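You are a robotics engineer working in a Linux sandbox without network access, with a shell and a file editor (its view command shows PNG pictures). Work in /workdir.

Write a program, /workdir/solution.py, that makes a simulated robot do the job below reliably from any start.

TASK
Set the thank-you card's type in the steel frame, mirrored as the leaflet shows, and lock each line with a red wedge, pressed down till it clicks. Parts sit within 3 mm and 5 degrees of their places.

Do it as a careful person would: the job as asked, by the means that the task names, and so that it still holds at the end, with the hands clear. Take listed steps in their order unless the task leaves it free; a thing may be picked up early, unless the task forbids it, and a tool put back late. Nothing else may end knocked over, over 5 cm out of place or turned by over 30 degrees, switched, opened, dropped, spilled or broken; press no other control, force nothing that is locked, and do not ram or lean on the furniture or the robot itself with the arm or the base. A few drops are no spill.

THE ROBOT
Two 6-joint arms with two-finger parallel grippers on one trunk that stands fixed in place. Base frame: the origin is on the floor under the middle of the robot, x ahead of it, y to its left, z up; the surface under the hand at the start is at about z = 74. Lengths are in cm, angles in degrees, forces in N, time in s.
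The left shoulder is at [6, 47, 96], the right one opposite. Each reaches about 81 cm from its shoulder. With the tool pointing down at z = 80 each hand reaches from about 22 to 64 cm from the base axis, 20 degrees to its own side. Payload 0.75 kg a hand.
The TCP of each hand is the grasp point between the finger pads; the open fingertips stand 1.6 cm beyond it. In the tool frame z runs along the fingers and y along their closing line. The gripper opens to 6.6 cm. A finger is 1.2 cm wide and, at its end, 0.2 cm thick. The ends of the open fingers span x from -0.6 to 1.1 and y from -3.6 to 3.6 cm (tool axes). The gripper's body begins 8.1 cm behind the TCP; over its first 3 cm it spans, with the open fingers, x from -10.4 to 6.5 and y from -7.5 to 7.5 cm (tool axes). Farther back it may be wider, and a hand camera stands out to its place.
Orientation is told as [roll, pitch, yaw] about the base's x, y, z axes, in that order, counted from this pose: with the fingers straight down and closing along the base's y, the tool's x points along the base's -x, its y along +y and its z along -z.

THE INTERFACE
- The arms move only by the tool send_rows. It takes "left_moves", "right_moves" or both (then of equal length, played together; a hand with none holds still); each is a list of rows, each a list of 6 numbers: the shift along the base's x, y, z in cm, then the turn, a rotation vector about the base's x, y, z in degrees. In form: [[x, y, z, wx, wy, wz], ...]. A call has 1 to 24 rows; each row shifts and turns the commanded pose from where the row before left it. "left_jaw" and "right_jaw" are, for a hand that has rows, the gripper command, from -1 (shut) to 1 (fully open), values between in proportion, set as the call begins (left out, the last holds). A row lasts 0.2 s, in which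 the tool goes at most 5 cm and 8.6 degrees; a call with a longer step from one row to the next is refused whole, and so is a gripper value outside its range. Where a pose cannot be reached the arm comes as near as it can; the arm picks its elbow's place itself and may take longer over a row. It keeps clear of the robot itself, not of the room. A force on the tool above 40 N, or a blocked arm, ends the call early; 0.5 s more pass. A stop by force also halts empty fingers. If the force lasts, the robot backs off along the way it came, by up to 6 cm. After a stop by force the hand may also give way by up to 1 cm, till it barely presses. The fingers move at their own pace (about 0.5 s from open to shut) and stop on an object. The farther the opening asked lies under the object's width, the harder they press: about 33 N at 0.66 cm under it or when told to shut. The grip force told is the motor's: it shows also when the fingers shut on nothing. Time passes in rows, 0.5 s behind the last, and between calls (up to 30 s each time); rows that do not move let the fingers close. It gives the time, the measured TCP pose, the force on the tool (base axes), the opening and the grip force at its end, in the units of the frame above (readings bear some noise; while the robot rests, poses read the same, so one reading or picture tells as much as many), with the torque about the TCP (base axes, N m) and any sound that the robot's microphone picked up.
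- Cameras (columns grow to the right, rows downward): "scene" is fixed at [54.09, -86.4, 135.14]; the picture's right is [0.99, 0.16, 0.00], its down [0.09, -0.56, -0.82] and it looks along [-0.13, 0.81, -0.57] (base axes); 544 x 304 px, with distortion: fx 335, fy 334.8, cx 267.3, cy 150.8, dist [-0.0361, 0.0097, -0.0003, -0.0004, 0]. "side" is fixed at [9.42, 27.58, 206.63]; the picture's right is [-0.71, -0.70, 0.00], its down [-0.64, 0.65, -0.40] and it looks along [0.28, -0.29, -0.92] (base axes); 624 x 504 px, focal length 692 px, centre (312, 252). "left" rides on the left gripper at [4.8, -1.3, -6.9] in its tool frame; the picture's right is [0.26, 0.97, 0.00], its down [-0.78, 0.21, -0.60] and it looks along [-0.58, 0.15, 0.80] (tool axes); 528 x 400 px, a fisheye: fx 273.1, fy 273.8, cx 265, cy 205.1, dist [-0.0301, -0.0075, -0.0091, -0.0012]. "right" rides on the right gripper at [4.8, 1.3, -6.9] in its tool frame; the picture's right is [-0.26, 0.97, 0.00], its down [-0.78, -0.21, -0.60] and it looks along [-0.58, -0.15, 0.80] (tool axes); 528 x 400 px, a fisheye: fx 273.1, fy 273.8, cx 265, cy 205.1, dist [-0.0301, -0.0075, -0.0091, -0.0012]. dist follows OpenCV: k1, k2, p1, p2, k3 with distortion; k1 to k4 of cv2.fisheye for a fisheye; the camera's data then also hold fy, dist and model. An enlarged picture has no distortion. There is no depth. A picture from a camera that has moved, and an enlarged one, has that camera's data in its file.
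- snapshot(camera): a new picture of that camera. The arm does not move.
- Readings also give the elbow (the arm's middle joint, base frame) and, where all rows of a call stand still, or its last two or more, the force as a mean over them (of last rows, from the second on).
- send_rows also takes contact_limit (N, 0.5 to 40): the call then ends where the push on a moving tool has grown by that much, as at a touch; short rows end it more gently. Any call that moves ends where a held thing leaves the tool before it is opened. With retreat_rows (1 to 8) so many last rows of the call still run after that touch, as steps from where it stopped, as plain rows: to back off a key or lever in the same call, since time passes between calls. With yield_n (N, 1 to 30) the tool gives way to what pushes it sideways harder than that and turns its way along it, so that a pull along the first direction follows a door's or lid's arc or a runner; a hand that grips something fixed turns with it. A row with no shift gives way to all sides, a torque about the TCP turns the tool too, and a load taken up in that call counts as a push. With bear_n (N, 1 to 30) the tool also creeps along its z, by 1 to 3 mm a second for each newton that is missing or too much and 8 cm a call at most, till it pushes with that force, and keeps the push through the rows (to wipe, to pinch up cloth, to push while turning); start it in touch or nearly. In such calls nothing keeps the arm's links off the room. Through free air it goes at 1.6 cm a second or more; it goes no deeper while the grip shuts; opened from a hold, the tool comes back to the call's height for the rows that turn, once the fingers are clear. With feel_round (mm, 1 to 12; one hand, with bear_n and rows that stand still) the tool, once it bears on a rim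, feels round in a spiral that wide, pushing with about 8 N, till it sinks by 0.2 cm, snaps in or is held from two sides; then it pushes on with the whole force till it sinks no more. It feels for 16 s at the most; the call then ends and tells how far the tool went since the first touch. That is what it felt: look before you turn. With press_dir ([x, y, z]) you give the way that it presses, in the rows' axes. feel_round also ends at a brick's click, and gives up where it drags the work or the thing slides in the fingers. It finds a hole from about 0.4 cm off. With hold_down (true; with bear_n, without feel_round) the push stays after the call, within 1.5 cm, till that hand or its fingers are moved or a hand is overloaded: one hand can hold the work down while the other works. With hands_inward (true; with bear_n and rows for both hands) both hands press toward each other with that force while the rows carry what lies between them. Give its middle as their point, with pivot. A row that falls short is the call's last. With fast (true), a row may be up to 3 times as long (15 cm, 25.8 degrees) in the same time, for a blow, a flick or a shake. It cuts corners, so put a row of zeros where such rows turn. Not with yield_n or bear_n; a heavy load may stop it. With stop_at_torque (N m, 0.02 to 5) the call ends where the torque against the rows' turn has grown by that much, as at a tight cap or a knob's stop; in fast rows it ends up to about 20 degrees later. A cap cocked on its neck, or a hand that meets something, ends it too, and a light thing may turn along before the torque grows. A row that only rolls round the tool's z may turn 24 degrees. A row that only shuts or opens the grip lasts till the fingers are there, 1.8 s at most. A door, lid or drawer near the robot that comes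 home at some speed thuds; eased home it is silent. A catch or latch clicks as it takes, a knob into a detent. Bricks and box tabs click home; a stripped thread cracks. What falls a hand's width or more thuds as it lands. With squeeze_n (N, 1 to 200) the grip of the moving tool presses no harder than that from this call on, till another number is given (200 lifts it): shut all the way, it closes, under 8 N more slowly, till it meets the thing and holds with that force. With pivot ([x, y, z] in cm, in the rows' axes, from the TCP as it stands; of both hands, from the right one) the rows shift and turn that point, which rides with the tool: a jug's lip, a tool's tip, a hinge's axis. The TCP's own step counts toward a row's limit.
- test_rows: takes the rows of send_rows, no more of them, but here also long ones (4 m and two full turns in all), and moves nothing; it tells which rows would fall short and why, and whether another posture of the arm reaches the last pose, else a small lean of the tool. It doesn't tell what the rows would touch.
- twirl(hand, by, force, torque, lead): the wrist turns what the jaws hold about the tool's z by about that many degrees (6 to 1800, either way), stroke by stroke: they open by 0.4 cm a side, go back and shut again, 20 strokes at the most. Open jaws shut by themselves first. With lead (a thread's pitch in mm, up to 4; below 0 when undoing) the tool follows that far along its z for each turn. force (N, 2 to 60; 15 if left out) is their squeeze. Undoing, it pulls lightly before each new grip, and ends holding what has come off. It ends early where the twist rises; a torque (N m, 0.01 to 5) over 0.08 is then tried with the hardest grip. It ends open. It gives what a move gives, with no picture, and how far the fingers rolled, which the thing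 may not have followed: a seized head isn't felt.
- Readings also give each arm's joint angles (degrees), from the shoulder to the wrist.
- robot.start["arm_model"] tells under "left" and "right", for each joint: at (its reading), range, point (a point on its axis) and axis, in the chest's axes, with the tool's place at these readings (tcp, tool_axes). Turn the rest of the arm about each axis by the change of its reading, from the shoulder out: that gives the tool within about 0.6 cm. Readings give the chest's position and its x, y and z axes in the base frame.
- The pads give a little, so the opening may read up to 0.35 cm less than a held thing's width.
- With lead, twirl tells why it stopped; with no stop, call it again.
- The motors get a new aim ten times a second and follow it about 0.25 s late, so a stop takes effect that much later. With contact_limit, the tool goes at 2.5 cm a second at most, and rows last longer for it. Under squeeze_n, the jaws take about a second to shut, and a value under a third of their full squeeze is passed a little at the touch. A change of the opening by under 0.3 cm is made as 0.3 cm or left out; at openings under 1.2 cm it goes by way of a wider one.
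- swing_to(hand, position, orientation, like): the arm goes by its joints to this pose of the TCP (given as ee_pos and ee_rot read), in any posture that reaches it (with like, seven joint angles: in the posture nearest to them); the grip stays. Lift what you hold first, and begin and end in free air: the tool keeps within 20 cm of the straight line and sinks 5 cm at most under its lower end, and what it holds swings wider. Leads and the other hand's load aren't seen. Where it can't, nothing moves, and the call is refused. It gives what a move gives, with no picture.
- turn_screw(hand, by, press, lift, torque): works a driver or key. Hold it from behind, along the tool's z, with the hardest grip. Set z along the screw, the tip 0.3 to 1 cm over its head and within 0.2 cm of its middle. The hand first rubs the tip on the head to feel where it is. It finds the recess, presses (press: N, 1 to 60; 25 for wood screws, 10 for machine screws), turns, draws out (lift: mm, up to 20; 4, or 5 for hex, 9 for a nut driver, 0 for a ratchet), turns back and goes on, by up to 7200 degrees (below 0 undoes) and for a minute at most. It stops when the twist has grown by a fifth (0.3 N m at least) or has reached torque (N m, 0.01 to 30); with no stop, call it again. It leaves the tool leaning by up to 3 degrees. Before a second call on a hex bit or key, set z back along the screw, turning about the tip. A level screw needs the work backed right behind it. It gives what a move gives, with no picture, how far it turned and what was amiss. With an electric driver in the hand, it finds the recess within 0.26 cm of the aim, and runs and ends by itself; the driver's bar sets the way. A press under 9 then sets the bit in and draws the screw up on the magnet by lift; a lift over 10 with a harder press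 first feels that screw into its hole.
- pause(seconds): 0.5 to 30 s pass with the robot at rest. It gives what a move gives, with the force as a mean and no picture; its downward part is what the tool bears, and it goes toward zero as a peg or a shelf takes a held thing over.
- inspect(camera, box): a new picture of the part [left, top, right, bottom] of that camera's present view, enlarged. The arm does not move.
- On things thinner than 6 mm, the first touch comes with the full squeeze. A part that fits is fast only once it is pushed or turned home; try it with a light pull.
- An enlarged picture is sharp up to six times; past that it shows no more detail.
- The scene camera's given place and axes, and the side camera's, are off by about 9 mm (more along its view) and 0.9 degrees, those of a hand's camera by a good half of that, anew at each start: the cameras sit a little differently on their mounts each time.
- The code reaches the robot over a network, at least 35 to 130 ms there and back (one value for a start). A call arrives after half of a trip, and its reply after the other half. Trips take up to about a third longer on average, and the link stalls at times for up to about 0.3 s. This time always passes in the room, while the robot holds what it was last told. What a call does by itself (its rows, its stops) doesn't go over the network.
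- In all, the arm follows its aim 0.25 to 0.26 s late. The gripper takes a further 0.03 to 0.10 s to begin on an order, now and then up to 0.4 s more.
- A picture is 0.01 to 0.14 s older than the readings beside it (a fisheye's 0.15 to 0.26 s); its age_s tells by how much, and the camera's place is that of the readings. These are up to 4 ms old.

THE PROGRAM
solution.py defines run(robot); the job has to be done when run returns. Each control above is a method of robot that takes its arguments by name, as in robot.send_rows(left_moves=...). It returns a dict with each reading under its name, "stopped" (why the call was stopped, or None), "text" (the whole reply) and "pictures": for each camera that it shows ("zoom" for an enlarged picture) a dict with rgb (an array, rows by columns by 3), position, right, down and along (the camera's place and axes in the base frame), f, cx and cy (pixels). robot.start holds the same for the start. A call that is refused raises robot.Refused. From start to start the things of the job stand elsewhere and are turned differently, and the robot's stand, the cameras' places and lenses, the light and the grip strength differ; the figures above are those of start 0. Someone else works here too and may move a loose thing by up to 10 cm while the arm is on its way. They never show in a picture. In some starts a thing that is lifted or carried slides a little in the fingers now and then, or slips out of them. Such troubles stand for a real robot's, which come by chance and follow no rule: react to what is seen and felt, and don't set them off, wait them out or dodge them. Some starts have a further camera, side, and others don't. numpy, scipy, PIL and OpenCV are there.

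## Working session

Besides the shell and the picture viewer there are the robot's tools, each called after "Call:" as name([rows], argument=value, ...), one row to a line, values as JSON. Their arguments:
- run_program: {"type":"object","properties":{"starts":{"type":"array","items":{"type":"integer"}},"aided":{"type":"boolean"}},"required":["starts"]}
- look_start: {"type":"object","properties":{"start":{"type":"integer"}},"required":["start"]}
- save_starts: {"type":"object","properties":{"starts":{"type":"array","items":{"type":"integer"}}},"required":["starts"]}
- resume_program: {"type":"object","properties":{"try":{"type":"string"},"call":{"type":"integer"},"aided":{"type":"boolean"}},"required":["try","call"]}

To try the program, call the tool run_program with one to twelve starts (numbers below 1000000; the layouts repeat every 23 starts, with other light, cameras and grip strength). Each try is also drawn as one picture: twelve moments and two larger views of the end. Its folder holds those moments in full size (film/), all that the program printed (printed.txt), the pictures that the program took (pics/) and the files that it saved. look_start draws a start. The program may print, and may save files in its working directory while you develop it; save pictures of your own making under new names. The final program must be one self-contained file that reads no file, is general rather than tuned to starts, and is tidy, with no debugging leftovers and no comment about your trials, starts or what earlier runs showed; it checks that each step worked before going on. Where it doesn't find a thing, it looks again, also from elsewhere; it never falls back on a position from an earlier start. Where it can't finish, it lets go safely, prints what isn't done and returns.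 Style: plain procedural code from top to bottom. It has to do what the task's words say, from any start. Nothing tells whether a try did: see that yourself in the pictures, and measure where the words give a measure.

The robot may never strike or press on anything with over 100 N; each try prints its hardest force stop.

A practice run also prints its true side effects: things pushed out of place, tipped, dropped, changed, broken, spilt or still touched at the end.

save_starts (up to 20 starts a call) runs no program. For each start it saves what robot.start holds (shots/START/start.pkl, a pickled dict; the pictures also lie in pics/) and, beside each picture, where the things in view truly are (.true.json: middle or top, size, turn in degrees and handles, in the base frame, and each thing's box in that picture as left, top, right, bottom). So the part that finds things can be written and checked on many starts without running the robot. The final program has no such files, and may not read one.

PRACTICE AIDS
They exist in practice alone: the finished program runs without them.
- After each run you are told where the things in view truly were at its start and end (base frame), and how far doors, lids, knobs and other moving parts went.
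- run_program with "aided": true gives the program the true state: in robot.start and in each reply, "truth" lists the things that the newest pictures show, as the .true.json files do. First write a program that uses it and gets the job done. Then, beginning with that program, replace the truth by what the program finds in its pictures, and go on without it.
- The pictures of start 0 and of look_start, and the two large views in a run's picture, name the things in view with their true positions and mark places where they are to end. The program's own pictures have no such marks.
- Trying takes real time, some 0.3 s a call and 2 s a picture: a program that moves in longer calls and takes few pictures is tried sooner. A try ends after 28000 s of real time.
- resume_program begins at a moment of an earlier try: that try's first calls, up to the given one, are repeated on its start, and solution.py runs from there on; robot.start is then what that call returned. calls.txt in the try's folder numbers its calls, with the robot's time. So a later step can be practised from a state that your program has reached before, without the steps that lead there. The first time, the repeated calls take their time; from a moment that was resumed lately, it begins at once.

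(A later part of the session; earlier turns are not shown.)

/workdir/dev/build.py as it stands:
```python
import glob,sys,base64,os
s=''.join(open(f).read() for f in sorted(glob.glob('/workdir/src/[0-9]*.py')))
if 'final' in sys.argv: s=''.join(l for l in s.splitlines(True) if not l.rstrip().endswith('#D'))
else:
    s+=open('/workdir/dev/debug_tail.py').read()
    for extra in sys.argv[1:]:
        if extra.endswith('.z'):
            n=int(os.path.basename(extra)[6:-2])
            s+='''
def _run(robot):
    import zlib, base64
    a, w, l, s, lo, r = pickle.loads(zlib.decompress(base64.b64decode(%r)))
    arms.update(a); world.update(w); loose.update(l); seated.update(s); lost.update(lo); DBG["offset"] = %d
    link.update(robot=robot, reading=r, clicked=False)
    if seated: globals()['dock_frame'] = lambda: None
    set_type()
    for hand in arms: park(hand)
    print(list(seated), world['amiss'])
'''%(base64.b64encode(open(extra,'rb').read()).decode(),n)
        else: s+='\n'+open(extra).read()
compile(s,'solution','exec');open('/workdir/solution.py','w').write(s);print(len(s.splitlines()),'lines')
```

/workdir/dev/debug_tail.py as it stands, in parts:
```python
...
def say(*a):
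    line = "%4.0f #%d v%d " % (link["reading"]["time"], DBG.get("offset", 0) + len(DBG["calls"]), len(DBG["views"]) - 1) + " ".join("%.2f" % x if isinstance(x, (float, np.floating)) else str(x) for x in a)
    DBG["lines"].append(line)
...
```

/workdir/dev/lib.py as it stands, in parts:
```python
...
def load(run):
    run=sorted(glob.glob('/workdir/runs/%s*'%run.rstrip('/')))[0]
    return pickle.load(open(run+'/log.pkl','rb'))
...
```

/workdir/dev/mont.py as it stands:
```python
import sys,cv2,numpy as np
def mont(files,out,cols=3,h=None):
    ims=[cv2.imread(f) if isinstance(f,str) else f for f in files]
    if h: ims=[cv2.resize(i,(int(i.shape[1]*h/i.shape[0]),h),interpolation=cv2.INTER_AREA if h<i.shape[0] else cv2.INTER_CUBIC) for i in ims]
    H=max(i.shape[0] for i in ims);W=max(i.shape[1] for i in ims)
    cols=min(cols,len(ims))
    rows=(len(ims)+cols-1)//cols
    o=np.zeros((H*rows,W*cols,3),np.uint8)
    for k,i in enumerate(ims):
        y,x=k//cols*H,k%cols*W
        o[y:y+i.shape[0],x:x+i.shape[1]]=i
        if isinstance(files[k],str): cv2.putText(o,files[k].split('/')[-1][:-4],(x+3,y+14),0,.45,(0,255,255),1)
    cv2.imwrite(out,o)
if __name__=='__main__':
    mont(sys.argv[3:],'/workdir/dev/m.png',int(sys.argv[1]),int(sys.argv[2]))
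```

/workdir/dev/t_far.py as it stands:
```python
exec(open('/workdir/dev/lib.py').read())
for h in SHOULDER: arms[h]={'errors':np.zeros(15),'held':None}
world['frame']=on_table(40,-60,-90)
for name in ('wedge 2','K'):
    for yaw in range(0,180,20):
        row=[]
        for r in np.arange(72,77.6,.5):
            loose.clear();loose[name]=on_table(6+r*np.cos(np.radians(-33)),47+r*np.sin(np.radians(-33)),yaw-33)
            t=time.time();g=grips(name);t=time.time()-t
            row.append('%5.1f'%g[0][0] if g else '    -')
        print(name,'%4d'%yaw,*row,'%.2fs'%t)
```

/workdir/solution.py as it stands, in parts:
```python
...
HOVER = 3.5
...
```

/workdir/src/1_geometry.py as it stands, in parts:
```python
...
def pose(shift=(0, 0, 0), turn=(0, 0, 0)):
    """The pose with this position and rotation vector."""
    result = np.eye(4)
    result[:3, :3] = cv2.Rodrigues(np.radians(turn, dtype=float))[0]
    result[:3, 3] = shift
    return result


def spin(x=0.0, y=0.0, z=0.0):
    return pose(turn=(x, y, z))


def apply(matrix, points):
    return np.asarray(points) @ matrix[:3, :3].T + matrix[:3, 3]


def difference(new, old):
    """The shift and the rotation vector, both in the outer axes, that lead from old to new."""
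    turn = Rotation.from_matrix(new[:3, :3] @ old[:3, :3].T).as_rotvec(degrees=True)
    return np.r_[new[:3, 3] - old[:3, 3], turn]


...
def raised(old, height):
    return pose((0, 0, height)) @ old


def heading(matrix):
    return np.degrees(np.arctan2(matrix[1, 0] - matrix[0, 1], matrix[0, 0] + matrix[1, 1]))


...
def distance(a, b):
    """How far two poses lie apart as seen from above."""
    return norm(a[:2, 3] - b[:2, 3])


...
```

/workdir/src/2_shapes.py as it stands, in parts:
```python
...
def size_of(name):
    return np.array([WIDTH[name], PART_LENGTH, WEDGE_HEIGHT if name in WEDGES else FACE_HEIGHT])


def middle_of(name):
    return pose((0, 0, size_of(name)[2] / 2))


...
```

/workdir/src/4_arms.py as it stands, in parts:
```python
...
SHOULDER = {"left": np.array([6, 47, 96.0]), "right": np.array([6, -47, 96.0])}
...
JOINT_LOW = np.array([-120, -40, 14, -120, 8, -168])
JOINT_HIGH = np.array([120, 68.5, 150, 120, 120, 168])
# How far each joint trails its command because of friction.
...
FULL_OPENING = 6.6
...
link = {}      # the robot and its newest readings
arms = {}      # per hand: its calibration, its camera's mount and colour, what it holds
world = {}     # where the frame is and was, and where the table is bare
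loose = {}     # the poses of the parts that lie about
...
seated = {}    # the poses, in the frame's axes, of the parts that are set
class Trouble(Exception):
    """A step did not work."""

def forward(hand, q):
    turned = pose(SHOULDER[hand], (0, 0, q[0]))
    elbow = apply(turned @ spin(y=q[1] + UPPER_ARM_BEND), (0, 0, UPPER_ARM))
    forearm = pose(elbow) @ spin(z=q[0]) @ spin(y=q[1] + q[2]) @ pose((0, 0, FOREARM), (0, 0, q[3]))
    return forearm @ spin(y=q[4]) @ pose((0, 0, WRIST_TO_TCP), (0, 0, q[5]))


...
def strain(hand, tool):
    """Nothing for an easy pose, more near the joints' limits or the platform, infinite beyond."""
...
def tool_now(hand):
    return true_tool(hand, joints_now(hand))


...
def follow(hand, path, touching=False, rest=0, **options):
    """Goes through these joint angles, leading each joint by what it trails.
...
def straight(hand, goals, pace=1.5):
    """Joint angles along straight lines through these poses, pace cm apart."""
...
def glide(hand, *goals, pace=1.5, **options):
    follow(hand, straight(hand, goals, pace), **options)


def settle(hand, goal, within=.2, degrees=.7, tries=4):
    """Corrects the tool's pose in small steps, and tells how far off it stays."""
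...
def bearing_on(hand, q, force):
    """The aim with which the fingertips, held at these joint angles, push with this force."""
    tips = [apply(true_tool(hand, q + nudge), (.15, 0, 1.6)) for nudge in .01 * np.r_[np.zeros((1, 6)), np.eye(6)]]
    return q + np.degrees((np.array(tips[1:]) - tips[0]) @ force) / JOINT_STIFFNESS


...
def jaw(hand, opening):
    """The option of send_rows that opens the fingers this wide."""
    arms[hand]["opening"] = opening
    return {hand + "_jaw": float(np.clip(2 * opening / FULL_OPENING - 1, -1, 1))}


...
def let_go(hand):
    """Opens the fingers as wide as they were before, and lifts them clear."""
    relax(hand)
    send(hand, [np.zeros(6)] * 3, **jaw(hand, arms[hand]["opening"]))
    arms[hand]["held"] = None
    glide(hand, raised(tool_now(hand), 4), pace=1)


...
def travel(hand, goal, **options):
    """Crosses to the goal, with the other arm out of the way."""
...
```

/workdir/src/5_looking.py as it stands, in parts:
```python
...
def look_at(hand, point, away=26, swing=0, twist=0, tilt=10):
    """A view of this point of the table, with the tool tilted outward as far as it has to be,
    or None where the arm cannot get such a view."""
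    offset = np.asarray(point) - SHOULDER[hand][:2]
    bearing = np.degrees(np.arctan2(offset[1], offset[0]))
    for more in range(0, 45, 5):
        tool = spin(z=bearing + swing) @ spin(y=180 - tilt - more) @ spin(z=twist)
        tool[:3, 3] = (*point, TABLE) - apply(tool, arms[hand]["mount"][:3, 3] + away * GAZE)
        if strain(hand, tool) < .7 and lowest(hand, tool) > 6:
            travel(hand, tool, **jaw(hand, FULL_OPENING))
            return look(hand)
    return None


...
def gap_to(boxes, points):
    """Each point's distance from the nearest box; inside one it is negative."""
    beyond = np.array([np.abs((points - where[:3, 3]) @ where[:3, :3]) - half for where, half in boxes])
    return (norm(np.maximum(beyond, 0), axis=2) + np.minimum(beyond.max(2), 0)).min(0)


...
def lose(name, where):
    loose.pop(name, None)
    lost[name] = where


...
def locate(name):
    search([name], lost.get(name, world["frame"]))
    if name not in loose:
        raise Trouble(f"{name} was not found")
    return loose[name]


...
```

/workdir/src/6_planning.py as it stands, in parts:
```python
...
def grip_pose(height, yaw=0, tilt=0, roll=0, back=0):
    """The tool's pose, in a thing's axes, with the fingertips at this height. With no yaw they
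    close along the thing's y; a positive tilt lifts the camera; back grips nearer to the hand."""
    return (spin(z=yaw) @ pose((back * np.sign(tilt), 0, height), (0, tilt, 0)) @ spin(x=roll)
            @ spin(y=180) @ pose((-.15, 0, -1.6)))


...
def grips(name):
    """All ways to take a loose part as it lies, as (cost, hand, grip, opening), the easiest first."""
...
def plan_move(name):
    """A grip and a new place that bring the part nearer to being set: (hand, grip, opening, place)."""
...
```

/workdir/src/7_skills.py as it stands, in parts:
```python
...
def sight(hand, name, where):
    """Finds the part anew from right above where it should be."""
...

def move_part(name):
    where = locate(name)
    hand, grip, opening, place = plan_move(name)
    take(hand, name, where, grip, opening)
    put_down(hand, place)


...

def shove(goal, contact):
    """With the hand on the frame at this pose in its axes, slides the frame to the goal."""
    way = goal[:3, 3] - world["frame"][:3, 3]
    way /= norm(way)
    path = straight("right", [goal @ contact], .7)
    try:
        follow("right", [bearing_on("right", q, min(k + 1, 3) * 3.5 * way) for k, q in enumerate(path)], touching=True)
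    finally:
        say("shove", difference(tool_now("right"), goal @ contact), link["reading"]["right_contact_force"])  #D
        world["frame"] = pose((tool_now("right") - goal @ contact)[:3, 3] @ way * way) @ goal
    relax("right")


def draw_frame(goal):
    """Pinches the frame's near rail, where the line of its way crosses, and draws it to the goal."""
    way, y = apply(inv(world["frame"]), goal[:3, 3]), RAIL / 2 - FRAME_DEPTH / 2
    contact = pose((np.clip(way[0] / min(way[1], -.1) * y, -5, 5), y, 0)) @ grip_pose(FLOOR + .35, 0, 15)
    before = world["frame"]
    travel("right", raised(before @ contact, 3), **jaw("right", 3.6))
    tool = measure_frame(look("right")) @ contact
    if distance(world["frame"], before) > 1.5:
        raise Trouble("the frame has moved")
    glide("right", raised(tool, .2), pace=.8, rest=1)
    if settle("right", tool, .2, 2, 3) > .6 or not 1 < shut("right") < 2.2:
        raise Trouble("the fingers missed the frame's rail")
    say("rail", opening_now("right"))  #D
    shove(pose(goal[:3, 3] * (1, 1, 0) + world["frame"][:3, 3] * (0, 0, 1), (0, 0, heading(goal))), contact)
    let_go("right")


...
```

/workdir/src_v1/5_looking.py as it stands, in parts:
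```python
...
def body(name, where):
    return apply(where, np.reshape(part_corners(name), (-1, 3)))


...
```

```bash
cd /workdir; sed -i 's/JOINT_HIGH = np.array(\[120, 68.5,/JOINT_HIGH = np.array([120, 69.3,/' src/4_arms.py; python3 dev/t_far.py | head -4; ls runs/022_start107/state*; sed -n 470,486p runs/022_start107/calls.txt | cut -c1-120; python3 dev/build.py runs/022_start107/state_477.z
```

```text
wedge 2    0   2.1   2.3   2.6   2.8   3.0   3.9   5.3   6.2     -     -     -     - 0.22s
wedge 2   20   2.7   2.9   3.2   4.1   4.7   5.6   6.6   7.2     -     -     -     - 0.21s
wedge 2   40   4.6   4.9   5.9   6.1   6.5   7.4   8.4     -     -     -     -     - 0.22s
wedge 2   60   4.1   4.3   4.5   4.8   5.7   6.7   7.7   8.3   9.2  10.9     -     - 0.21s
runs/022_start107/state_111.z
runs/022_start107/state_114.z
runs/022_start107/state_137.z
runs/022_start107/state_161.z
runs/022_start107/state_186.z
runs/022_start107/state_219.z
runs/022_start107/state_248.z
runs/022_start107/state_298.z
runs/022_start107/state_341.z
runs/022_start107/state_371.z
runs/022_start107/state_415.z
runs/022_start107/state_446.z
runs/022_start107/state_477.z
runs/022_start107/state_486.z
runs/022_start107/state_503.z
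runs/022_start107/state_508.z
runs/022_start107/state_513.z
runs/022_start107/state_518.z
runs/022_start107/state_523.z
runs/022_start107/state_80.z
runs/022_start107/state_97.z
470 739.6 s snapshot
471 740.8 s send_rows
472 741.9 s send_rows
473 743.1 s send_rows
474 744.1 s send_rows
475 745.0 s send_rows
476 746.4 s send_rows
477 748.0 s send_rows
478 752.7 s send_rows
479 756.6 s send_rows
480 757.8 s pause
481 757.9 s snapshot
482 759.6 s pause
483 760.6 s send_rows
484 761.6 s send_rows
485 762.7 s send_rows
486 764.1 s send_rows
1682 lines
```

Call:
resume_program(try="022_start107", call=477)

```text
start 107: the program ran to its end; ended at 953 s after 128 calls; force stops 1, the hardest at 40 N; side effects: none; picture: runs/023_start107/film.png
truly, at the start (base frame, cm): letter t block middle [54.0, -31.5, 75.2], turned -51.0 degrees; letter h block middle [36.3, -1.1, 75.2], turned 86.0 degrees; letter a block middle [56.1, -49.8, 75.2], turned -118.0 degrees; letter n block middle [37.8, 11.2, 75.2], turned 32.0 degrees; letter k block middle [63.3, -32.5, 75.2], turned -82.0 degrees; flower block middle [61.8, 8.2, 75.2], turned 166.0 degrees; letter y block middle [44.7, -0.4, 75.2], turned 98.0 degrees; letter o block middle [44.5, -41.1, 75.2], turned -77.0 degrees; letter u block middle [53.1, 2.1, 75.2], turned -104.0 degrees; heart block middle [43.6, -34.1, 75.2], turned -63.0 degrees; locking wedge middle [38.2, -20.3, 75.4], turned -73.0 degrees; locking wedge middle [62.9, 1.3, 75.4], turned -6.0 degrees; letter e block middle [56.5, 16.5, 75.2], turned 82.0 degrees; printing frame middle [54.5, -15.0, 74.8], turned -90.0 degrees; letter l block middle [56.5, -39.0, 75.2], turned -85.0 degrees
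truly, at the end (base frame, cm): letter t block middle [54.1, -23.3, 75.8], turned -87.0 degrees; letter h block middle [53.9, -20.5, 75.8], turned 93.0 degrees; letter a block middle [53.7, -17.5, 75.8], turned -87.0 degrees; letter n block middle [53.6, -14.5, 75.8], turned 93.0 degrees; letter k block middle [53.4, -11.6, 75.8], turned -87.0 degrees; flower block middle [48.4, -23.4, 75.8], turned -87.0 degrees; letter y block middle [48.2, -20.5, 75.8], turned -87.0 degrees; letter o block middle [48.1, -17.7, 75.8], turned 93.0 degrees; letter u block middle [47.9, -14.8, 75.8], turned -87.0 degrees; heart block middle [47.7, -12.0, 75.8], turned -87.0 degrees; locking wedge middle [53.3, -9.0, 76.0], turned 93.0 degrees; locking wedge middle [68.8, 5.7, 75.4], turned -6.0 degrees; letter l block middle [56.5, -39.0, 75.2], turned -85.0 degrees; paper pad middle [59.0, 39.0, 74.6], turned -95.0 degrees; printing frame middle [52.4, -16.3, 74.8], turned -87.0 degrees; letter e block middle [56.5, 16.5, 75.2], turned 82.0 degrees
Trouble: wedge 2 is not where it was.
Trouble: no hand can take wedge 2.
Trouble: no hand can take wedge 2.
Trouble: no hand can take wedge 2.
Trouble: no hand can take wedge 2.
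Trouble: no hand can take wedge 2.
Trouble: the right arm was stopped (stopped in row 4 (right hand): the force on the tool passed its limit at 40 N (the readings are from after the stop); the commanded pose is now the measured one).
['T', 'H', 'A', 'N', 'K', 'flower', 'Y', 'O', 'U', 'heart', 'wedge 1'] []
calls 128 views 16 real 505 sim 953.2 troubles 7
```

```bash
cd /workdir; cat runs/023_start107/log.txt | cut -c1-170; grep -n "shove\|home" runs/022_start107/log.txt; cat > dev/t_far2.py <<'E'
exec(open('/workdir/dev/lib.py').read())
import zlib
f=sorted(glob.glob('/workdir/runs/023_start107/state_*'))[2]
a,w,l,s,lo,r=pickle.loads(zlib.decompress(open(f,'rb').read()))
arms.update(a);world.update(w);loose.update(l);seated.update(s)
print(f,arms['left']['errors'],loose['wedge 2'],len(grips('wedge 2')))
for x in np.arange(0,-1.6,-.2):
    loose['wedge 2']=pose((x*.84,-x*.54,0))@l['wedge 2'];g=grips('wedge 2');print(x,len(g),g[0][0] if g else None)
E
python3 dev/t_far2.py
```

```text
 748 #477 v-1 checkpoint 477
 753 #480 v0 frame 0.81 [-0.2   0.02 -0.22  0.3   0.1   0.  ]
 753 #480 v0 sits T 0.84 [ 0.03 -0.16 -0.06  0.02  0.    0.03]
 753 #480 v0 sits H 0.94 [ 0.02  0.01 -0.07 -0.03  0.02  0.14]
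 753 #480 v0 sits A 0.91 [-0.   -0.06 -0.05 -0.   -0.01  0.08]
 753 #480 v0 sits N 0.89 [-0.02 -0.03 -0.05 -0.02 -0.    0.21]
 753 #480 v0 sits K 0.91 [-0.04 -0.01 -0.01 -0.01 -0.04  0.02]
 753 #480 v0 checkpoint 480
 756 #483 v1 frame 0.80 [ 0.07 -0.03 -0.09  0.26  0.04 -0.  ]
 756 #483 v1 sits flower 0.87 [ 0.04 -0.03  0.01 -0.    0.02  0.26]
 756 #483 v1 sits Y 0.95 [ 0.02 -0.06 -0.03  0.    0.    0.19]
 756 #483 v1 sits O 0.97 [-0.    0.   -0.13 -0.09 -0.03 -0.03]
 756 #483 v1 sits U 0.95 [-0.01  0.02 -0.04 -0.01 -0.03  0.08]
 756 #483 v1 sits heart 0.96 [-0.09 -0.06 -0.03 -0.02 -0.06  0.08]
 756 #483 v1 checkpoint 483
 756 #483 v1 plan wedge 2 6.17 left grip -15.00 49.00 to [ 37. -10.] -90.29 0.00 49.00
 765 #487 v2 take wedge 2 0.00 [0. 0. 0. 0. 0. 0.]
 765 #487 v2 TROUBLE set_part ('wedge 2',) wedge 2 is not where it was
 772 #492 v2 checkpoint 492
 774 #493 v2 REACH ['left hand out of reach, approached as far as the arm can: row 10 (row 10: the arm is stretched; short by 0.7 cm and 3.0 degrees)']
 792 #504 v6 EXAMINED wedge 2 0.95 [69.14  5.14 73.97] [ 0.02 -0.01  1.  ] 174.65
 792 #504 v6 TROUBLE set_part ('wedge 2',) no hand can take wedge 2
 802 #509 v6 checkpoint 509
 802 #509 v6 TROUBLE set_part ('wedge 2',) no hand can take wedge 2
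 808 #514 v6 checkpoint 514
 808 #514 v6 TROUBLE set_part ('wedge 2',) no hand can take wedge 2
 815 #519 v6 checkpoint 519
 815 #519 v6 TROUBLE set_part ('wedge 2',) no hand can take wedge 2
 822 #524 v6 REACH ['left hand out of reach, approached as far as the arm can: row 5 (row 5: joint 3 at its end (1 is at the shoulder); short by 0.8 cm and 0.0 degrees)']
 822 #524 v6 checkpoint 524
 822 #524 v6 TROUBLE set_part ('wedge 2',) no hand can take wedge 2
 829 #529 v6 checkpoint 529
 837 #533 v7 frame 0.78 [ 0.04 -0.   -0.02  0.24  0.06 -0.15]
 848 #538 v7 shove [ 0.6  -1.97 -0.1  -0.2  -0.28 -1.22] [-9.3, -16.0, 4.0]
 856 #543 v8 frame 0.79 [-0.02  0.49  0.    0.21  0.08 -1.37]
 865 #548 v8 shove [-2.3   1.69 -0.11 -0.45  1.47  2.35] [-28.9, -10.4, 14.1]
 871 #553 v9 frame 0.79 [-0.05  0.01 -0.01  0.22 -0.    2.01]
 882 #559 v9 shove [ 0.7  -1.48 -0.07 -0.24 -0.48 -1.46] [-9.3, -16.3, 4.7]
 890 #564 v10 frame 0.79 [ 0.02  0.19 -0.01  0.2  -0.02 -0.19]
 897 #568 v10 shove [-1.69  0.89 -0.07 -0.5   0.88  1.14] [0.5, 0.1, 1.0]
 897 #568 v10 TROUBLE return_frame () the right arm was stopped (stopped in row 4 (right hand): the force on the tool passed its limit at 40 N (the readings are from afte
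 907 #576 v11 frame 0.78 [-0.18 -0.04  0.03  0.24 -0.05  1.1 ]
 919 #582 v11 shove [ 0.61 -1.41 -0.12 -0.58  0.11 -1.26] [-3.6, -14.3, 4.3]
 926 #587 v12 frame 0.79 [ 0.    0.17 -0.01  0.24 -0.02  0.01]
 934 #592 v12 shove [-1.12  0.93  0.01 -0.17  0.59  1.06] [-24.0, -7.5, 7.5]
 940 #597 v13 frame 0.77 [-0.16  0.03 -0.02  0.26 -0.03  1.18]
 940 #597 v13 home [-2.22 -1.29  0.01  0.    0.    3.08]
 943 #600 v14 frame 0.77 [-0.02  0.01  0.01  0.21 -0.05  0.  ]
 943 #600 v14 sits T 0.87 [ 0.05 -0.16 -0.07  0.01  0.02  0.08]
 943 #600 v14 sits H 0.93 [ 0.02 -0.04 -0.07 -0.02  0.01  0.08]
 943 #600 v14 sits A 0.92 [-0.02 -0.06 -0.05 -0.01 -0.02  0.15]
 943 #600 v14 sits N 0.89 [-0.05 -0.04 -0.05 -0.03 -0.01 -0.18]
 943 #600 v14 sits K 0.95 [-0.1  -0.03 -0.    0.02 -0.07  0.42]
 943 #600 v14 sits flower 0.86 [ 0.05 -0.04  0.01 -0.01  0.02  0.15]
 943 #600 v14 sits Y 0.95 [ 0.02 -0.04 -0.02 -0.    0.    0.19]
 943 #600 v14 sits O 0.97 [ 0.01 -0.01 -0.14 -0.09 -0.01 -0.01]
 943 #600 v14 sits U 0.96 [-0.01 -0.02 -0.04 -0.01 -0.01 -0.02]
 943 #600 v14 sits heart 0.95 [-0.06 -0.08 -0.04 -0.01 -0.05  0.02]
 943 #600 v14 sits wedge 1 0.00 [-0. -0.  0. -0. -0.  0.]
 948 #603 v15 frame 0.78 [-0.09 -0.03  0.19  0.31  0.08  0.19]
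 948 #603 v15 sits wedge 1 1.00 [-0.18  0.02  0.04 -0.01 -0.09  0.05]
44: 192 #107 v27 shove [-0.25 -0.12 -0.05 -0.2   0.64  0.44] [16.9, 11.0, -1.3]
287: 839 #532 v85 shove [ 0.28 -0.97 -0.09  0.12  0.18 -1.18] [-10.7, -14.9, 2.7]
289: 856 #542 v86 shove [-0.36  0.22 -0.09 -0.1   0.26  0.43] [-17.3, -6.5, 3.4]
291: 862 #547 v87 home [-1.57 -0.79  0.04  0.    0.    0.04]
/workdir/runs/023_start107/state_483.z [-0.43 -0.38 -0.04 -0.6  -1.09  1.73  0.01  0.09 -0.01  0.28 -0.08 -0.02 -0.66 -0.33  0.  ] [[ 1.    0.09  0.   62.95]
 [-0.09  1.   -0.    0.71]
 [-0.    0.    1.   74.11]
 [ 0.    0.    0.    1.  ]] 59
0.0 59 5.6049430602313635
-0.2 64 4.848161770908478
-0.4 71 4.744771695186916
-0.6000000000000001 80 4.645267383047109
-0.8 90 4.549249514701943
-1.0 98 4.456382981875797
-1.2000000000000002 107 4.3663833168953365
-1.4000000000000001 111 4.279006600408552
```

```bash
cd /workdir; cat > dev/t_sh.py <<'E'
exec(open('/workdir/dev/lib.py').read())
for run,off,rng in (('022_start107',0,range(526,545)),('023_start107',477,range(532,570))):
    D=load(run);print(run)
    for i in rng:
        n,kw,r,a=D['calls'][i-off]
        if n!='send_rows' or 'right_moves' not in kw: continue
        m=np.array(kw['right_moves'])
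        print(i+1,len(m),m.sum(0)[:3],'pos',np.array(r['right_ee_pos']),np.array(r['right_ee_rot']),'F',r['right_contact_force'],'q',np.array(r['right_joint angles'])[[0,1,3]],a['right'][0][:3])
E
python3 dev/t_sh.py
```

```text
022_start107
528 24 [ 4.27 -8.68 -8.86] pos [ 48.39 -30.09  80.43] [ -1.1  13.  -92.5] F [-2.8, -0.7, 2.7] q [16.2 31.6 96.6] [15.25 32.37 97.68]
529 1 [-0.21 -0.06 -0.63] pos [ 48.36 -30.08  79.97] [ -1.1  13.1 -92.7] F [0.8, 1.9, 3.5] q [16.2 32.  96.9] [15.25 32.37 97.68]
530 6 [ 0.04 -0.05 -3.73] pos [ 48.3  -30.05  76.1 ] [ -1.3  15.1 -92.8] F [-0.3, 0.9, 3.4] q [15.4 36.8 97.8] [15.25 36.53 97.93]
531 2 [0.45 1.43 0.18] pos [ 48.49 -29.3   76.  ] [ -1.1  15.5 -92.8] F [-8.2, -3.5, 3.0] q [16.1 37.4 97.1] [16.49 37.18 97.14]
532 4 [-0.65  4.65  0.37] pos [ 48.74 -27.49  75.94] [ -1.2  15.4 -93.8] F [-10.7, -14.9, 2.7] q [18.3 38.4 95. ] [21.86 38.14 94.43]
533 2 [ 0.99 -3.22 -0.  ] pos [ 48.81 -27.51  75.94] [ -1.1  15.5 -93.6] F [1.3, 1.3, -2.3] q [18.2 38.5 94.9] [21.86 38.14 94.43]
534 1 [ 0.16 -1.15  0.48] pos [ 49.   -28.55  76.09] [ -1.   15.6 -93.8] F [9.0, 3.6, -5.7] q [16.9 38.  95.6] [17.04 37.91 95.91]
535 24 [-4.77  8.72 13.75] pos [ 44.4  -20.33  89.29] [ 5.8 -6.5  7.6] F [-0.3, -0.2, -4.8] q [33.8 21.7 93.3] [34.54 20.28 95.07]
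536 1 [0. 0. 0.] pos [ 44.41 -20.33  89.32] [ 5.8 -6.6  7.6] F [0.0, -0.2, -5.8] q [33.8 21.6 93.2] [34.54 20.28 95.07]
539 11 [ -4.62   3.61 -11.47] pos [ 40.22 -16.53  79.6 ] [  0.2 -20.2  -3.3] F [1.7, 0.6, 2.5] q [ 48.4  29.  105.5] [ 48.34  29.42 104.99]
540 6 [ 0.46  0.38 -3.25] pos [ 40.15 -16.4   75.93] [  0.7 -20.   -4. ] F [-4.5, -5.3, 3.9] q [ 48.4  34.1 105.4] [ 48.34  33.93 105.11]
541 3 [ 1.23 -0.23 -0.09] pos [ 41.17 -16.36  75.88] [  0.2 -19.7  -3.6] F [-6.4, -6.0, 3.2] q [ 47.4  35.1 103.3] [ 47.29  35.01 103.41]
542 6 [ 5.3  -0.77  0.69] pos [ 44.66 -16.21  75.77] [  0.6 -19.5  -3.4] F [-17.3, -6.5, 3.4] q [44.1 38.4 96.6] [41.98 37.93 95.81]
543 2 [-2.01  1.14 -0.31] pos [ 44.63 -16.24  75.8 ] [  0.5 -19.5  -3.5] F [-5.3, -4.8, 0.4] q [44.1 38.4 96.5] [41.98 37.93 95.81]
544 1 [-1.07  0.24  0.5 ] pos [ 44.11 -16.16  75.77] [  0.6 -19.7  -4.1] F [9.2, 5.9, -4.4] q [44.8 38.  97.5] [45.06 37.34 98.6 ]
545 13 [ 3.79 -4.15 14.08] pos [ 47.31 -19.76  89.29] [ 5.8 -8.1  5.7] F [-0.7, -0.5, -4.7] q [32.8 25.7 86.9] [32.59 25.17 87.15]
023_start107
534 24 [ 4.35 -8.4  -8.96] pos [ 48.38 -29.91  80.12] [ -1.3  13.1 -92.4] F [-2.5, -1.5, 2.5] q [16.4 32.1 96.4] [15.28 32.42 97.72]
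535 1 [-0.2  -0.06 -0.65] pos [ 48.37 -29.9   79.65] [ -1.   13.2 -92.5] F [1.5, 1.1, 3.2] q [16.4 32.5 96.9] [15.28 32.42 97.72]
536 6 [ 0.02 -0.21 -3.45] pos [ 48.35 -30.06  76.21] [ -1.4  15.  -92.9] F [0.7, 1.1, 3.5] q [15.4 36.7 97.7] [15.28 36.58 97.96]
537 3 [0.39 1.45 0.02] pos [ 48.44 -29.22  75.91] [ -1.1  15.5 -92.9] F [-8.0, -3.3, 3.3] q [16.3 37.4 97.1] [16.52 37.23 97.16]
538 4 [-0.64  4.63  0.37] pos [ 49.04 -28.49  75.88] [ -0.7  15.1 -93.8] F [-9.3, -16.0, 4.0] q [17.2 38.2 95.4] [21.87 38.19 94.45]
539 2 [ 1.29 -4.23 -0.01] pos [ 48.93 -28.17  75.88] [ -0.8  15.3 -93.5] F [-1.2, 1.2, -1.4] q [17.5 38.3 95.3] [21.87 38.19 94.45]
540 1 [ 0.15 -1.15  0.48] pos [ 49.19 -29.48  75.93] [ -0.7  15.5 -93.9] F [8.4, 3.4, -4.9] q [15.8 38.  96. ] [16.31 37.77 96.3 ]
541 24 [-5.32  8.54 13.55] pos [ 43.99 -21.44  89.17] [ 5.9 -6.3  7.1] F [3.9, 0.9, -3.4] q [32.8 20.3 95.8] [33.66 19.34 96.57]
544 11 [ -3.9    4.35 -10.95] pos [ 40.55 -16.87  79.55] [  0.4 -20.8  -4.2] F [1.6, 0.9, 4.0] q [ 48.   29.  105.7] [ 47.84  28.89 106.02]
545 6 [-0.06 -0.36 -3.46] pos [ 40.17 -16.92  76.1 ] [  0.4 -19.9  -4. ] F [-0.2, 0.3, 3.8] q [ 48.   33.5 106.2] [ 47.84  33.44 106.14]
546 2 [0.47 0.31 0.04] pos [ 40.39 -16.87  75.89] [  1.  -20.1  -4.3] F [-1.0, -2.9, 2.1] q [ 47.7  33.8 106.1] [ 47.84  33.72 106.13]
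547 2 [ 0.84 -0.18 -0.04] pos [ 41.02 -16.91  75.81] [  0.1 -19.3  -4.1] F [-6.1, -6.1, 2.9] q [ 47.1  34.8 104.1] [ 46.78  34.52 104.45]
548 6 [ 5.25 -0.77  0.69] pos [ 42.71 -15.33  75.76] [  0.2 -18.3  -1.7] F [-28.9, -10.4, 14.1] q [46.2 37.6 98. ] [41.5  37.38 96.94]
549 2 [-3.91  2.62 -0.33] pos [ 42.82 -15.37  75.79] [  0.5 -18.1  -2.2] F [-0.6, 0.6, -2.1] q [46.  37.6 97.9] [41.5  37.38 96.94]
550 1 [-1.08  0.24  0.49] pos [ 41.91 -15.39  75.82] [  0.1 -18.2  -2.3] F [7.5, 6.6, -5.0] q [47.  36.8 99.3] [46.99 36.58 99.79]
551 13 [ 4.04 -5.57 14.02] pos [ 45.49 -20.58  89.38] [ 5.6 -8.   5.8] F [1.2, 1.4, -4.1] q [33.2 22.3 92.2] [33.2  21.65 92.89]
554 24 [  3.83  -8.65 -10.91] pos [ 49.59 -28.87  80.09] [ -1.6  13.2 -91.5] F [-3.0, -0.3, 2.6] q [17.1 34.6 91.9] [16.06 35.   92.78]
555 1 [-0.01 -0.01 -0.53] pos [ 49.67 -28.85  79.6 ] [ -1.5  13.3 -91.7] F [-0.4, 0.7, 3.2] q [17.1 35.2 91.9] [16.06 35.   92.78]
556 6 [ 0.17 -0.18 -3.42] pos [ 49.89 -29.02  76.24] [ -0.7  15.3 -92.1] F [1.0, 1.5, 3.4] q [16.1 38.9 93.2] [16.06 39.   93.02]
557 2 [0.39 0.13 0.  ] pos [ 49.75 -29.05  75.86] [ -1.4  15.3 -92.1] F [-8.6, -1.7, 3.1] q [16.  39.5 92.9] [16.06 39.25 93.01]
558 3 [0.03 1.37 0.1 ] pos [ 49.9  -28.46  75.86] [ -1.   15.2 -92.5] F [-7.4, -4.4, 4.9] q [16.8 39.7 92.5] [17.25 39.66 92.18]
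559 3 [-0.68  3.73  0.39] pos [ 50.56 -28.05  75.9 ] [ -0.5  15.1 -93.3] F [-9.3, -16.3, 4.7] q [17.2 40.4 90.9] [21.28 40.14 90.5 ]
560 2 [ 1.42 -3.92  0.02] pos [ 50.61 -28.06  75.9 ] [ -0.5  15.2 -93.4] F [6.7, 2.1, -3.4] q [17.1 40.5 90.8] [21.28 40.14 90.5 ]
561 1 [ 0.17 -1.16  0.5 ] pos [ 50.65 -28.87  76.02] [  0.   15.3 -93.1] F [9.8, 3.2, -4.9] q [16.2 39.8 91.9] [15.93 39.91 91.79]
562 19 [-5.49  8.44 13.45] pos [ 45.47 -21.05  89.33] [ 5.8 -6.4  6.3] F [0.0, 1.0, -4.3] q [32.3 22.6 91.7] [33.28 21.64 92.9 ]
565 11 [ -4.02   3.85 -11.16] pos [ 41.87 -16.9   79.56] [  0.8 -20.6  -2. ] F [1.8, 0.3, 4.0] q [ 46.2  29.8 104.2] [ 46.13  29.81 104.31]
566 6 [-0.1  -0.24 -3.45] pos [ 41.61 -17.11  76.02] [  0.4 -19.8  -2.6] F [-1.8, -1.0, 3.7] q [ 46.2  34.5 104.3] [ 46.13  34.29 104.43]
567 3 [1.44 0.17 0.03] pos [ 42.49 -17.01  75.78] [  0.5 -19.9  -2.3] F [-6.3, -4.0, 4.6] q [ 45.4  35.6 102.7] [ 45.15  35.44 102.59]
568 4 [ 3.89 -0.68  0.72] pos [ 43.36 -16.11  75.77] [  0.2 -18.9  -1.1] F [0.5, 0.1, 1.0] q [45.1 37.2 98.8] [41.33 37.27 97.2 ]
570 2 [-0.01 -0.01  0.  ] pos [ 43.35 -16.12  75.77] [  0.2 -18.9  -1.2] F [1.1, 0.2, 0.9] q [45.1 37.2 98.8] [45.06 37.14 98.91]
```

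View /workdir/runs/023_start107/film.png

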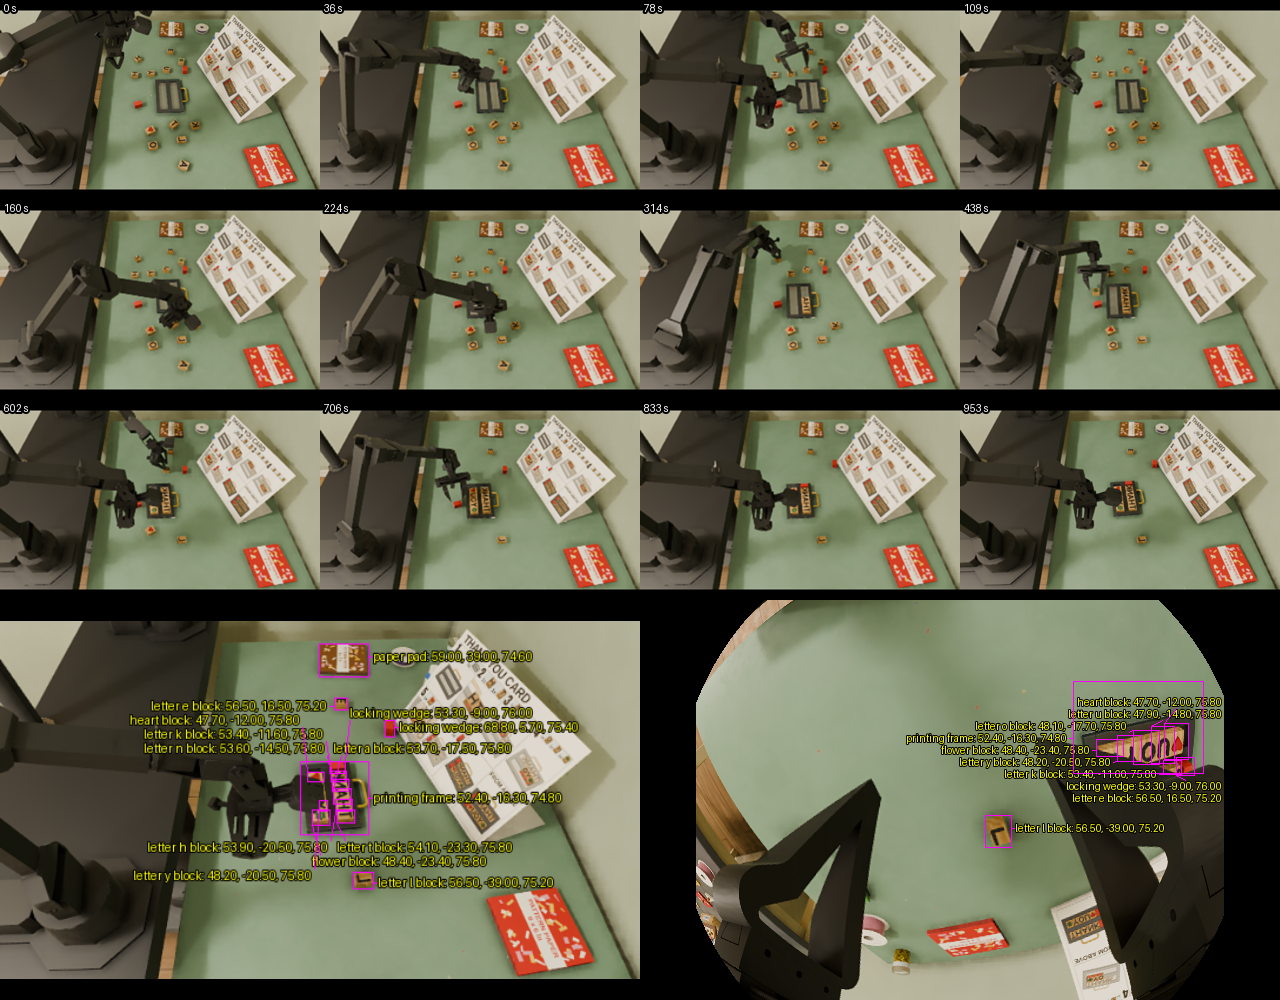

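```bash
cd /workdir; for r in runs/019* runs/02[012]*; do echo "$(basename $r): $(grep -h shove $r/log.txt | sed 's/.*shove//' | sed 's/  */ /g' | awk '{printf "%s | ", $0}' | sed -E 's/\[ ?(-?[0-9.]+) (-?[0-9.]+) (-?[0-9.]+) [^]]*\]/(\1 \2)/g')"; done
```

```text
019_start12:  (-0.59 -0.3) [14.2, 9.5, -6.7] |  (1.08 -1.84) [-11.0, -20.6, 4.0] |  (-0.64 0.37) [-22.9, -12.9, 4.8] | 
019_start15:  (-0.17 -0.1) [16.9, 10.0, -9.2] |  (0.3 -1.67) [-9.5, -15.8, 1.8] |  (-0.67 0.63) [-21.1, -7.8, 6.4] | 
019_start17:  (-0.24 -0.26) [17.1, 9.9, -9.5] |  (0.56 -0.9) [-9.5, -17.4, 6.0] |  (-1.17 1.12) [-24.3, -12.5, 4.4] | 
019_start6:  (-0.22 -0.36) [14.5, 10.5, -9.3] |  (1.24 -1.98) [-7.7, -22.5, 4.0] |  (-2.37 1.64) [-25.4, -12.9, 8.1] |  (-1.72 1.21) [-21.9, -11.5, 3.4] | 
020_start10:  (-0.17 -0.4) [16.0, 10.4, -6.8] |  (0.95 -1.59) [-9.6, -18.6, 4.5] |  (-2.61 1.82) [-26.6, -9.5, 6.7] |  (-1.86 1.36) [-23.1, -10.1, 4.9] | 
020_start11:  (-0.21 -0.3) [14.5, 10.4, -9.3] |  (0.43 -0.9) [-8.3, -16.6, 3.7] |  (-0.97 0.79) [-18.5, -9.3, 4.6] | 
020_start16:  (0.01 -0.26) [16.2, 8.7, -8.0] |  (0.51 -0.83) [-8.3, -13.7, 3.8] |  (-1.29 0.87) [-20.7, -8.7, 3.2] | 
020_start7:  (-0.29 -0.35) [15.3, 9.7, -3.9] |  (0.9 -1.89) [-7.6, -18.0, 6.6] |  (-0.48 0.42) [-18.4, -11.1, 4.6] | 
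021_start18:  (-0.2 -0.41) [16.3, 11.0, -9.1] |  (0.82 -1.66) [-8.9, -18.3, 3.4] |  (-0.57 0.34) [-17.5, -10.1, 3.8] | 
021_start19:  (0.04 -0.25) [15.9, 10.6, -3.7] |  (1.1 -1.67) [-8.8, -21.6, 7.4] |  (-1.41 1.06) [-17.8, -9.9, 3.8] | 
021_start20:  (-0.28 -0.44) [15.9, 9.2, -10.8] |  (0.34 -1.13) [-9.6, -16.1, 5.5] |  (-0.03 0.12) [-17.6, -10.2, 5.0] | 
021_start22:  (-0.25 -0.47) [13.9, 7.8, -2.2] |  (0.4 -0.99) [-9.9, -17.6, 5.2] |  (-1. 0.44) [-23.0, -11.2, 5.3] | 
022_start101:  (-0.24 -0.25) [15.8, 9.6, -3.9] |  (0.82 -1.8) [-8.9, -20.5, 3.9] |  (-0.79 0.64) [-21.7, -10.4, 6.4] | 
022_start102:  (-0.2 -0.38) [16.2, 9.8, -8.0] |  (0.41 -0.76) [-8.8, -14.5, 4.3] |  (-1.88 1.58) [-22.1, -10.3, 6.4] | 
022_start103:  (-0.19 -0.36) [15.6, 10.3, -4.2] |  (0.53 -0.88) [-8.5, -19.0, 5.3] |  (-2.04 1.28) [-19.3, -8.1, 4.5] |  (-1.71 0.77) [-21.7, -9.6, 5.8] | 
022_start104:  (-0.18 -0.32) [15.5, 10.5, -8.9] |  (0.31 -1.06) [-10.0, -17.9, 4.3] |  (-1.87 1.82) [-25.1, -13.9, 4.3] | 
022_start105:  (-0.09 -0.42) [16.0, 10.7, -8.6] |  (0.3 -0.58) [-9.6, -14.7, 3.9] |  (-0.89 0.82) [-22.6, -11.5, 6.2] | 
022_start106:  (0.09 -0.46) [16.3, 9.5, -0.6] |  (0.87 -1.42) [-8.3, -19.5, 5.1] |  (-2.36 1.61) [-26.1, -13.2, 9.2] |  (0.54 -1.34) [-11.0, -18.3, 6.2] |  (-1.77 1.31) [-20.6, -10.2, 2.7] | 
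022_start107:  (-0.25 -0.12) [16.9, 11.0, -1.3] |  (0.28 -0.97) [-10.7, -14.9, 2.7] |  (-0.36 0.22) [-17.3, -6.5, 3.4] | 
022_start108:  (-0.14 -0.35) [16.0, 9.6, -7.4] |  (0.7 -1.1) [-8.6, -17.5, 5.5] |  (-0.9 0.42) [-15.6, -8.7, 4.2] | 
```

```bash
cd /workdir; cat > dev/t_mv.py <<'E'
exec(open('/workdir/dev/lib.py').read())
for r in sorted(sum((glob.glob('/workdir/runs/%s*'%a) for a in sys.argv[1:]),[])):
    L=[l for l in open(r+'/log.txt') if 'not where it was' in l and 'frame is' not in l]
    if not L: continue
    V=pickle.load(open(r+'/log.pkl','rb'))['views']
    for l in L:
        name=l.split(') ')[-1].split(' is not')[0];i=int(l.split()[2][1:])
        a=V[i]['loose'].get(name);b=next((v['loose'][name] for v in V[i+1:] if name in v['loose']),None)
        if a is None or b is None: print(r,name,'?');continue
        print(r.split('/')[-1],name,a[:2,3],b[:2,3],'d %.1f'%distance(a,b),'dyaw %.0f'%heading(inv(a)@b),'r %.1f'%min(norm(b[:2,3]-s[:2]) for s in SHOULDER.values()),'view',i)
E
python3 dev/t_mv.py 019 021 022
```

```text
019_start17 wedge 1 [ 42.17 -13.01] [ 39.59 -19.27] d 6.8 dyaw -8 r 43.6 view 27
019_start6 O [ 40.4  -27.68] [ 49.56 -26.6 ] d 9.2 dyaw 1 r 48.1 view 79
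021_start19 H [37.87  9.97] [42.61  8.12] d 5.1 dyaw -1 r 53.4 view 48
022_start103 T [ 54.61 -19.63] [ 49.04 -19.97] d 5.6 dyaw -0 r 50.8 view 25
022_start105 wedge 1 [ 30.56 -10.18] [24.66 -4.77] d 8.0 dyaw -180 r 46.2 view 101
022_start107 wedge 2 [62.95  0.71] [69.14  5.19] d 7.6 dyaw -180 r 75.7 view 80
```

```bash
cd /workdir; python3 - <<'E'
def sub(f,a,b):
    p='/workdir/src/'+f; s=open(p).read(); assert s.count(a)==1,(f,a,s.count(a)); open(p,'w').write(s.replace(a,b))
sub('7_skills.py','''def move_part(name):
    where = locate(name)
    hand, grip, opening, place = plan_move(name)
''','''def raking_pose(hand, name, where):
    """The tool's pose with the fingertips on the part's top, as near to its middle as they get."""
    middle = (where @ middle_of(name))[:2, 3]
    top = pose((*middle, body(name, where @ pose((0, 0, .1)))[:, 2].max()), (0, 0, bearing_from(hand, middle)))
    for back in np.arange(-.3, 1.5, .2):
        tool = top @ grip_pose(.4, 0, -55, 0, back)
        inside = gap_to([(where @ middle_of(name), size_of(name) / 2)], apply(top, [(-back - .3, 0, -1)])) < -.2
        if inside and strain(hand, tool) < np.inf:
            return tool
    raise Trouble(f"no hand can reach {name}")


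def rake(name):
    """Draws a part nearer that lies too far away for a grip. It may topple on the way."""
    where = loose[name]
    hand = min(arms, key=lambda hand: norm(where[:3, 3] - SHOULDER[hand]))
    travel(hand, raised(raking_pose(hand, name, where), HOVER), **jaw(hand, FULL_OPENING))
    where = sight(hand, name, where)
    tool = raking_pose(hand, name, where)
    glide(hand, raised(tool, 1), raised(tool, .8), pace=.7, rest=2, **jaw(hand, 1.2))
    settle(hand, raised(tool, .8), .2, 2, 3)
    way = spin(z=bearing_from(hand, where[:2, 3]))[:3, 0]
    glide(hand, raised(tool, -.2), pace=.3, rest=1, touching=True)
    say("rake on", difference(tool_now(hand), tool), link["reading"][hand + "_contact_force"])  #D
    glide(hand, pose(-4.5 * way) @ raised(tool, -.2), pace=.4, touching=True)
    say("rake off", difference(tool_now(hand), tool), link["reading"][hand + "_contact_force"])  #D
    lose(name, where)
    let_go(hand)


def move_part(name):
    where = locate(name)
    if not grips(name):
        return rake(name)
    hand, grip, opening, place = plan_move(name)
''')
sub('5_looking.py','''    offset = np.asarray(point) - SHOULDER[hand][:2]
    bearing = np.degrees(np.arctan2(offset[1], offset[0]))
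    for more in range(0, 45, 5):
        tool = spin(z=bearing + swing)''','''    for more in range(0, 45, 5):
        tool = spin(z=bearing_from(hand, point) + swing)''')
sub('4_arms.py','''def forward(hand, q):''','''def bearing_from(hand, point):
    """The direction from this arm's shoulder to a point of the table."""
    x, y = point - SHOULDER[hand][:2]
    return np.degrees(np.arctan2(y, x))


def forward(hand, q):''')
sub('7_skills.py','''def shove(goal, contact):
    """With the hand on the frame at this pose in its axes, slides the frame to the goal."""
''','''def shove(goal, contact, push, lift=0):
    """With the hand on the frame at this pose in its axes, slides the frame to the goal."""
''')
sub('7_skills.py','''    path = straight("right", [goal @ contact], .7)
    try:
        follow("right", [bearing_on("right", q, min(k + 1, 3) * 3.5 * way) for k, q in enumerate(path)], touching=True)
''','''    path, force = straight("right", [goal @ contact], .7), push * way + (0, 0, lift)
    try:
        follow("right", [bearing_on("right", q, min(k / 3, 1) * force) for k, q in enumerate(path, 1)], touching=True)
''')
sub('7_skills.py','(0, 0, heading(goal))), contact)','(0, 0, heading(goal))), contact, 10.5)')
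sub('7_skills.py','    shove(goal, contact)\n','    shove(goal, contact, 13, 4)\n')
E
python3 dev/build.py runs/022_start107/state_503.z
```

```text
1718 lines
```

Call:
resume_program(try="022_start107", call=503, aided=true)

```text
start 107: the program ran to its end; ended at 1097 s after 170 calls; force stops 0; side effects: none; picture: runs/024_start107/film.png
truly, at the start (base frame, cm): letter t block middle [54.0, -31.5, 75.2], turned -51.0 degrees; letter h block middle [36.3, -1.1, 75.2], turned 86.0 degrees; letter a block middle [56.1, -49.8, 75.2], turned -118.0 degrees; letter n block middle [37.8, 11.2, 75.2], turned 32.0 degrees; letter k block middle [63.3, -32.5, 75.2], turned -82.0 degrees; flower block middle [61.8, 8.2, 75.2], turned 166.0 degrees; letter y block middle [44.7, -0.4, 75.2], turned 98.0 degrees; letter o block middle [44.5, -41.1, 75.2], turned -77.0 degrees; letter u block middle [53.1, 2.1, 75.2], turned -104.0 degrees; heart block middle [43.6, -34.1, 75.2], turned -63.0 degrees; locking wedge middle [38.2, -20.3, 75.4], turned -73.0 degrees; locking wedge middle [62.9, 1.3, 75.4], turned -6.0 degrees; letter e block middle [56.5, 16.5, 75.2], turned 82.0 degrees; printing frame middle [54.5, -15.0, 74.8], turned -90.0 degrees; letter l block middle [56.5, -39.0, 75.2], turned -85.0 degrees
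truly, at the end (base frame, cm): letter t block middle [54.6, -23.2, 75.8], turned -90.0 degrees; letter h block middle [54.6, -20.4, 75.8], turned 90.0 degrees; letter a block middle [54.6, -17.3, 75.8], turned -90.0 degrees; letter n block middle [54.6, -14.3, 75.8], turned 90.0 degrees; letter k block middle [54.6, -11.5, 75.8], turned -90.0 degrees; flower block middle [49.0, -22.9, 75.8], turned -90.0 degrees; letter y block middle [49.0, -20.0, 75.8], turned -90.0 degrees; letter o block middle [49.0, -17.2, 75.8], turned 90.0 degrees; letter u block middle [49.0, -14.4, 75.8], turned -90.0 degrees; heart block middle [49.0, -11.5, 75.8], turned -90.0 degrees; locking wedge middle [54.7, -8.8, 76.0], turned 90.0 degrees; locking wedge middle [49.0, -8.8, 76.0], turned -90.0 degrees; letter l block middle [56.5, -39.0, 75.2], turned -85.0 degrees; paper pad middle [59.0, 39.0, 74.6], turned -95.0 degrees; printing frame middle [53.3, -16.1, 74.8], turned -90.0 degrees; letter e block middle [56.5, 16.5, 75.2], turned 82.0 degrees
['T', 'H', 'A', 'N', 'K', 'flower', 'Y', 'O', 'U', 'heart', 'wedge 1', 'wedge 2'] []
calls 170 views 34 real 258 sim 1096.6 troubles 0
```

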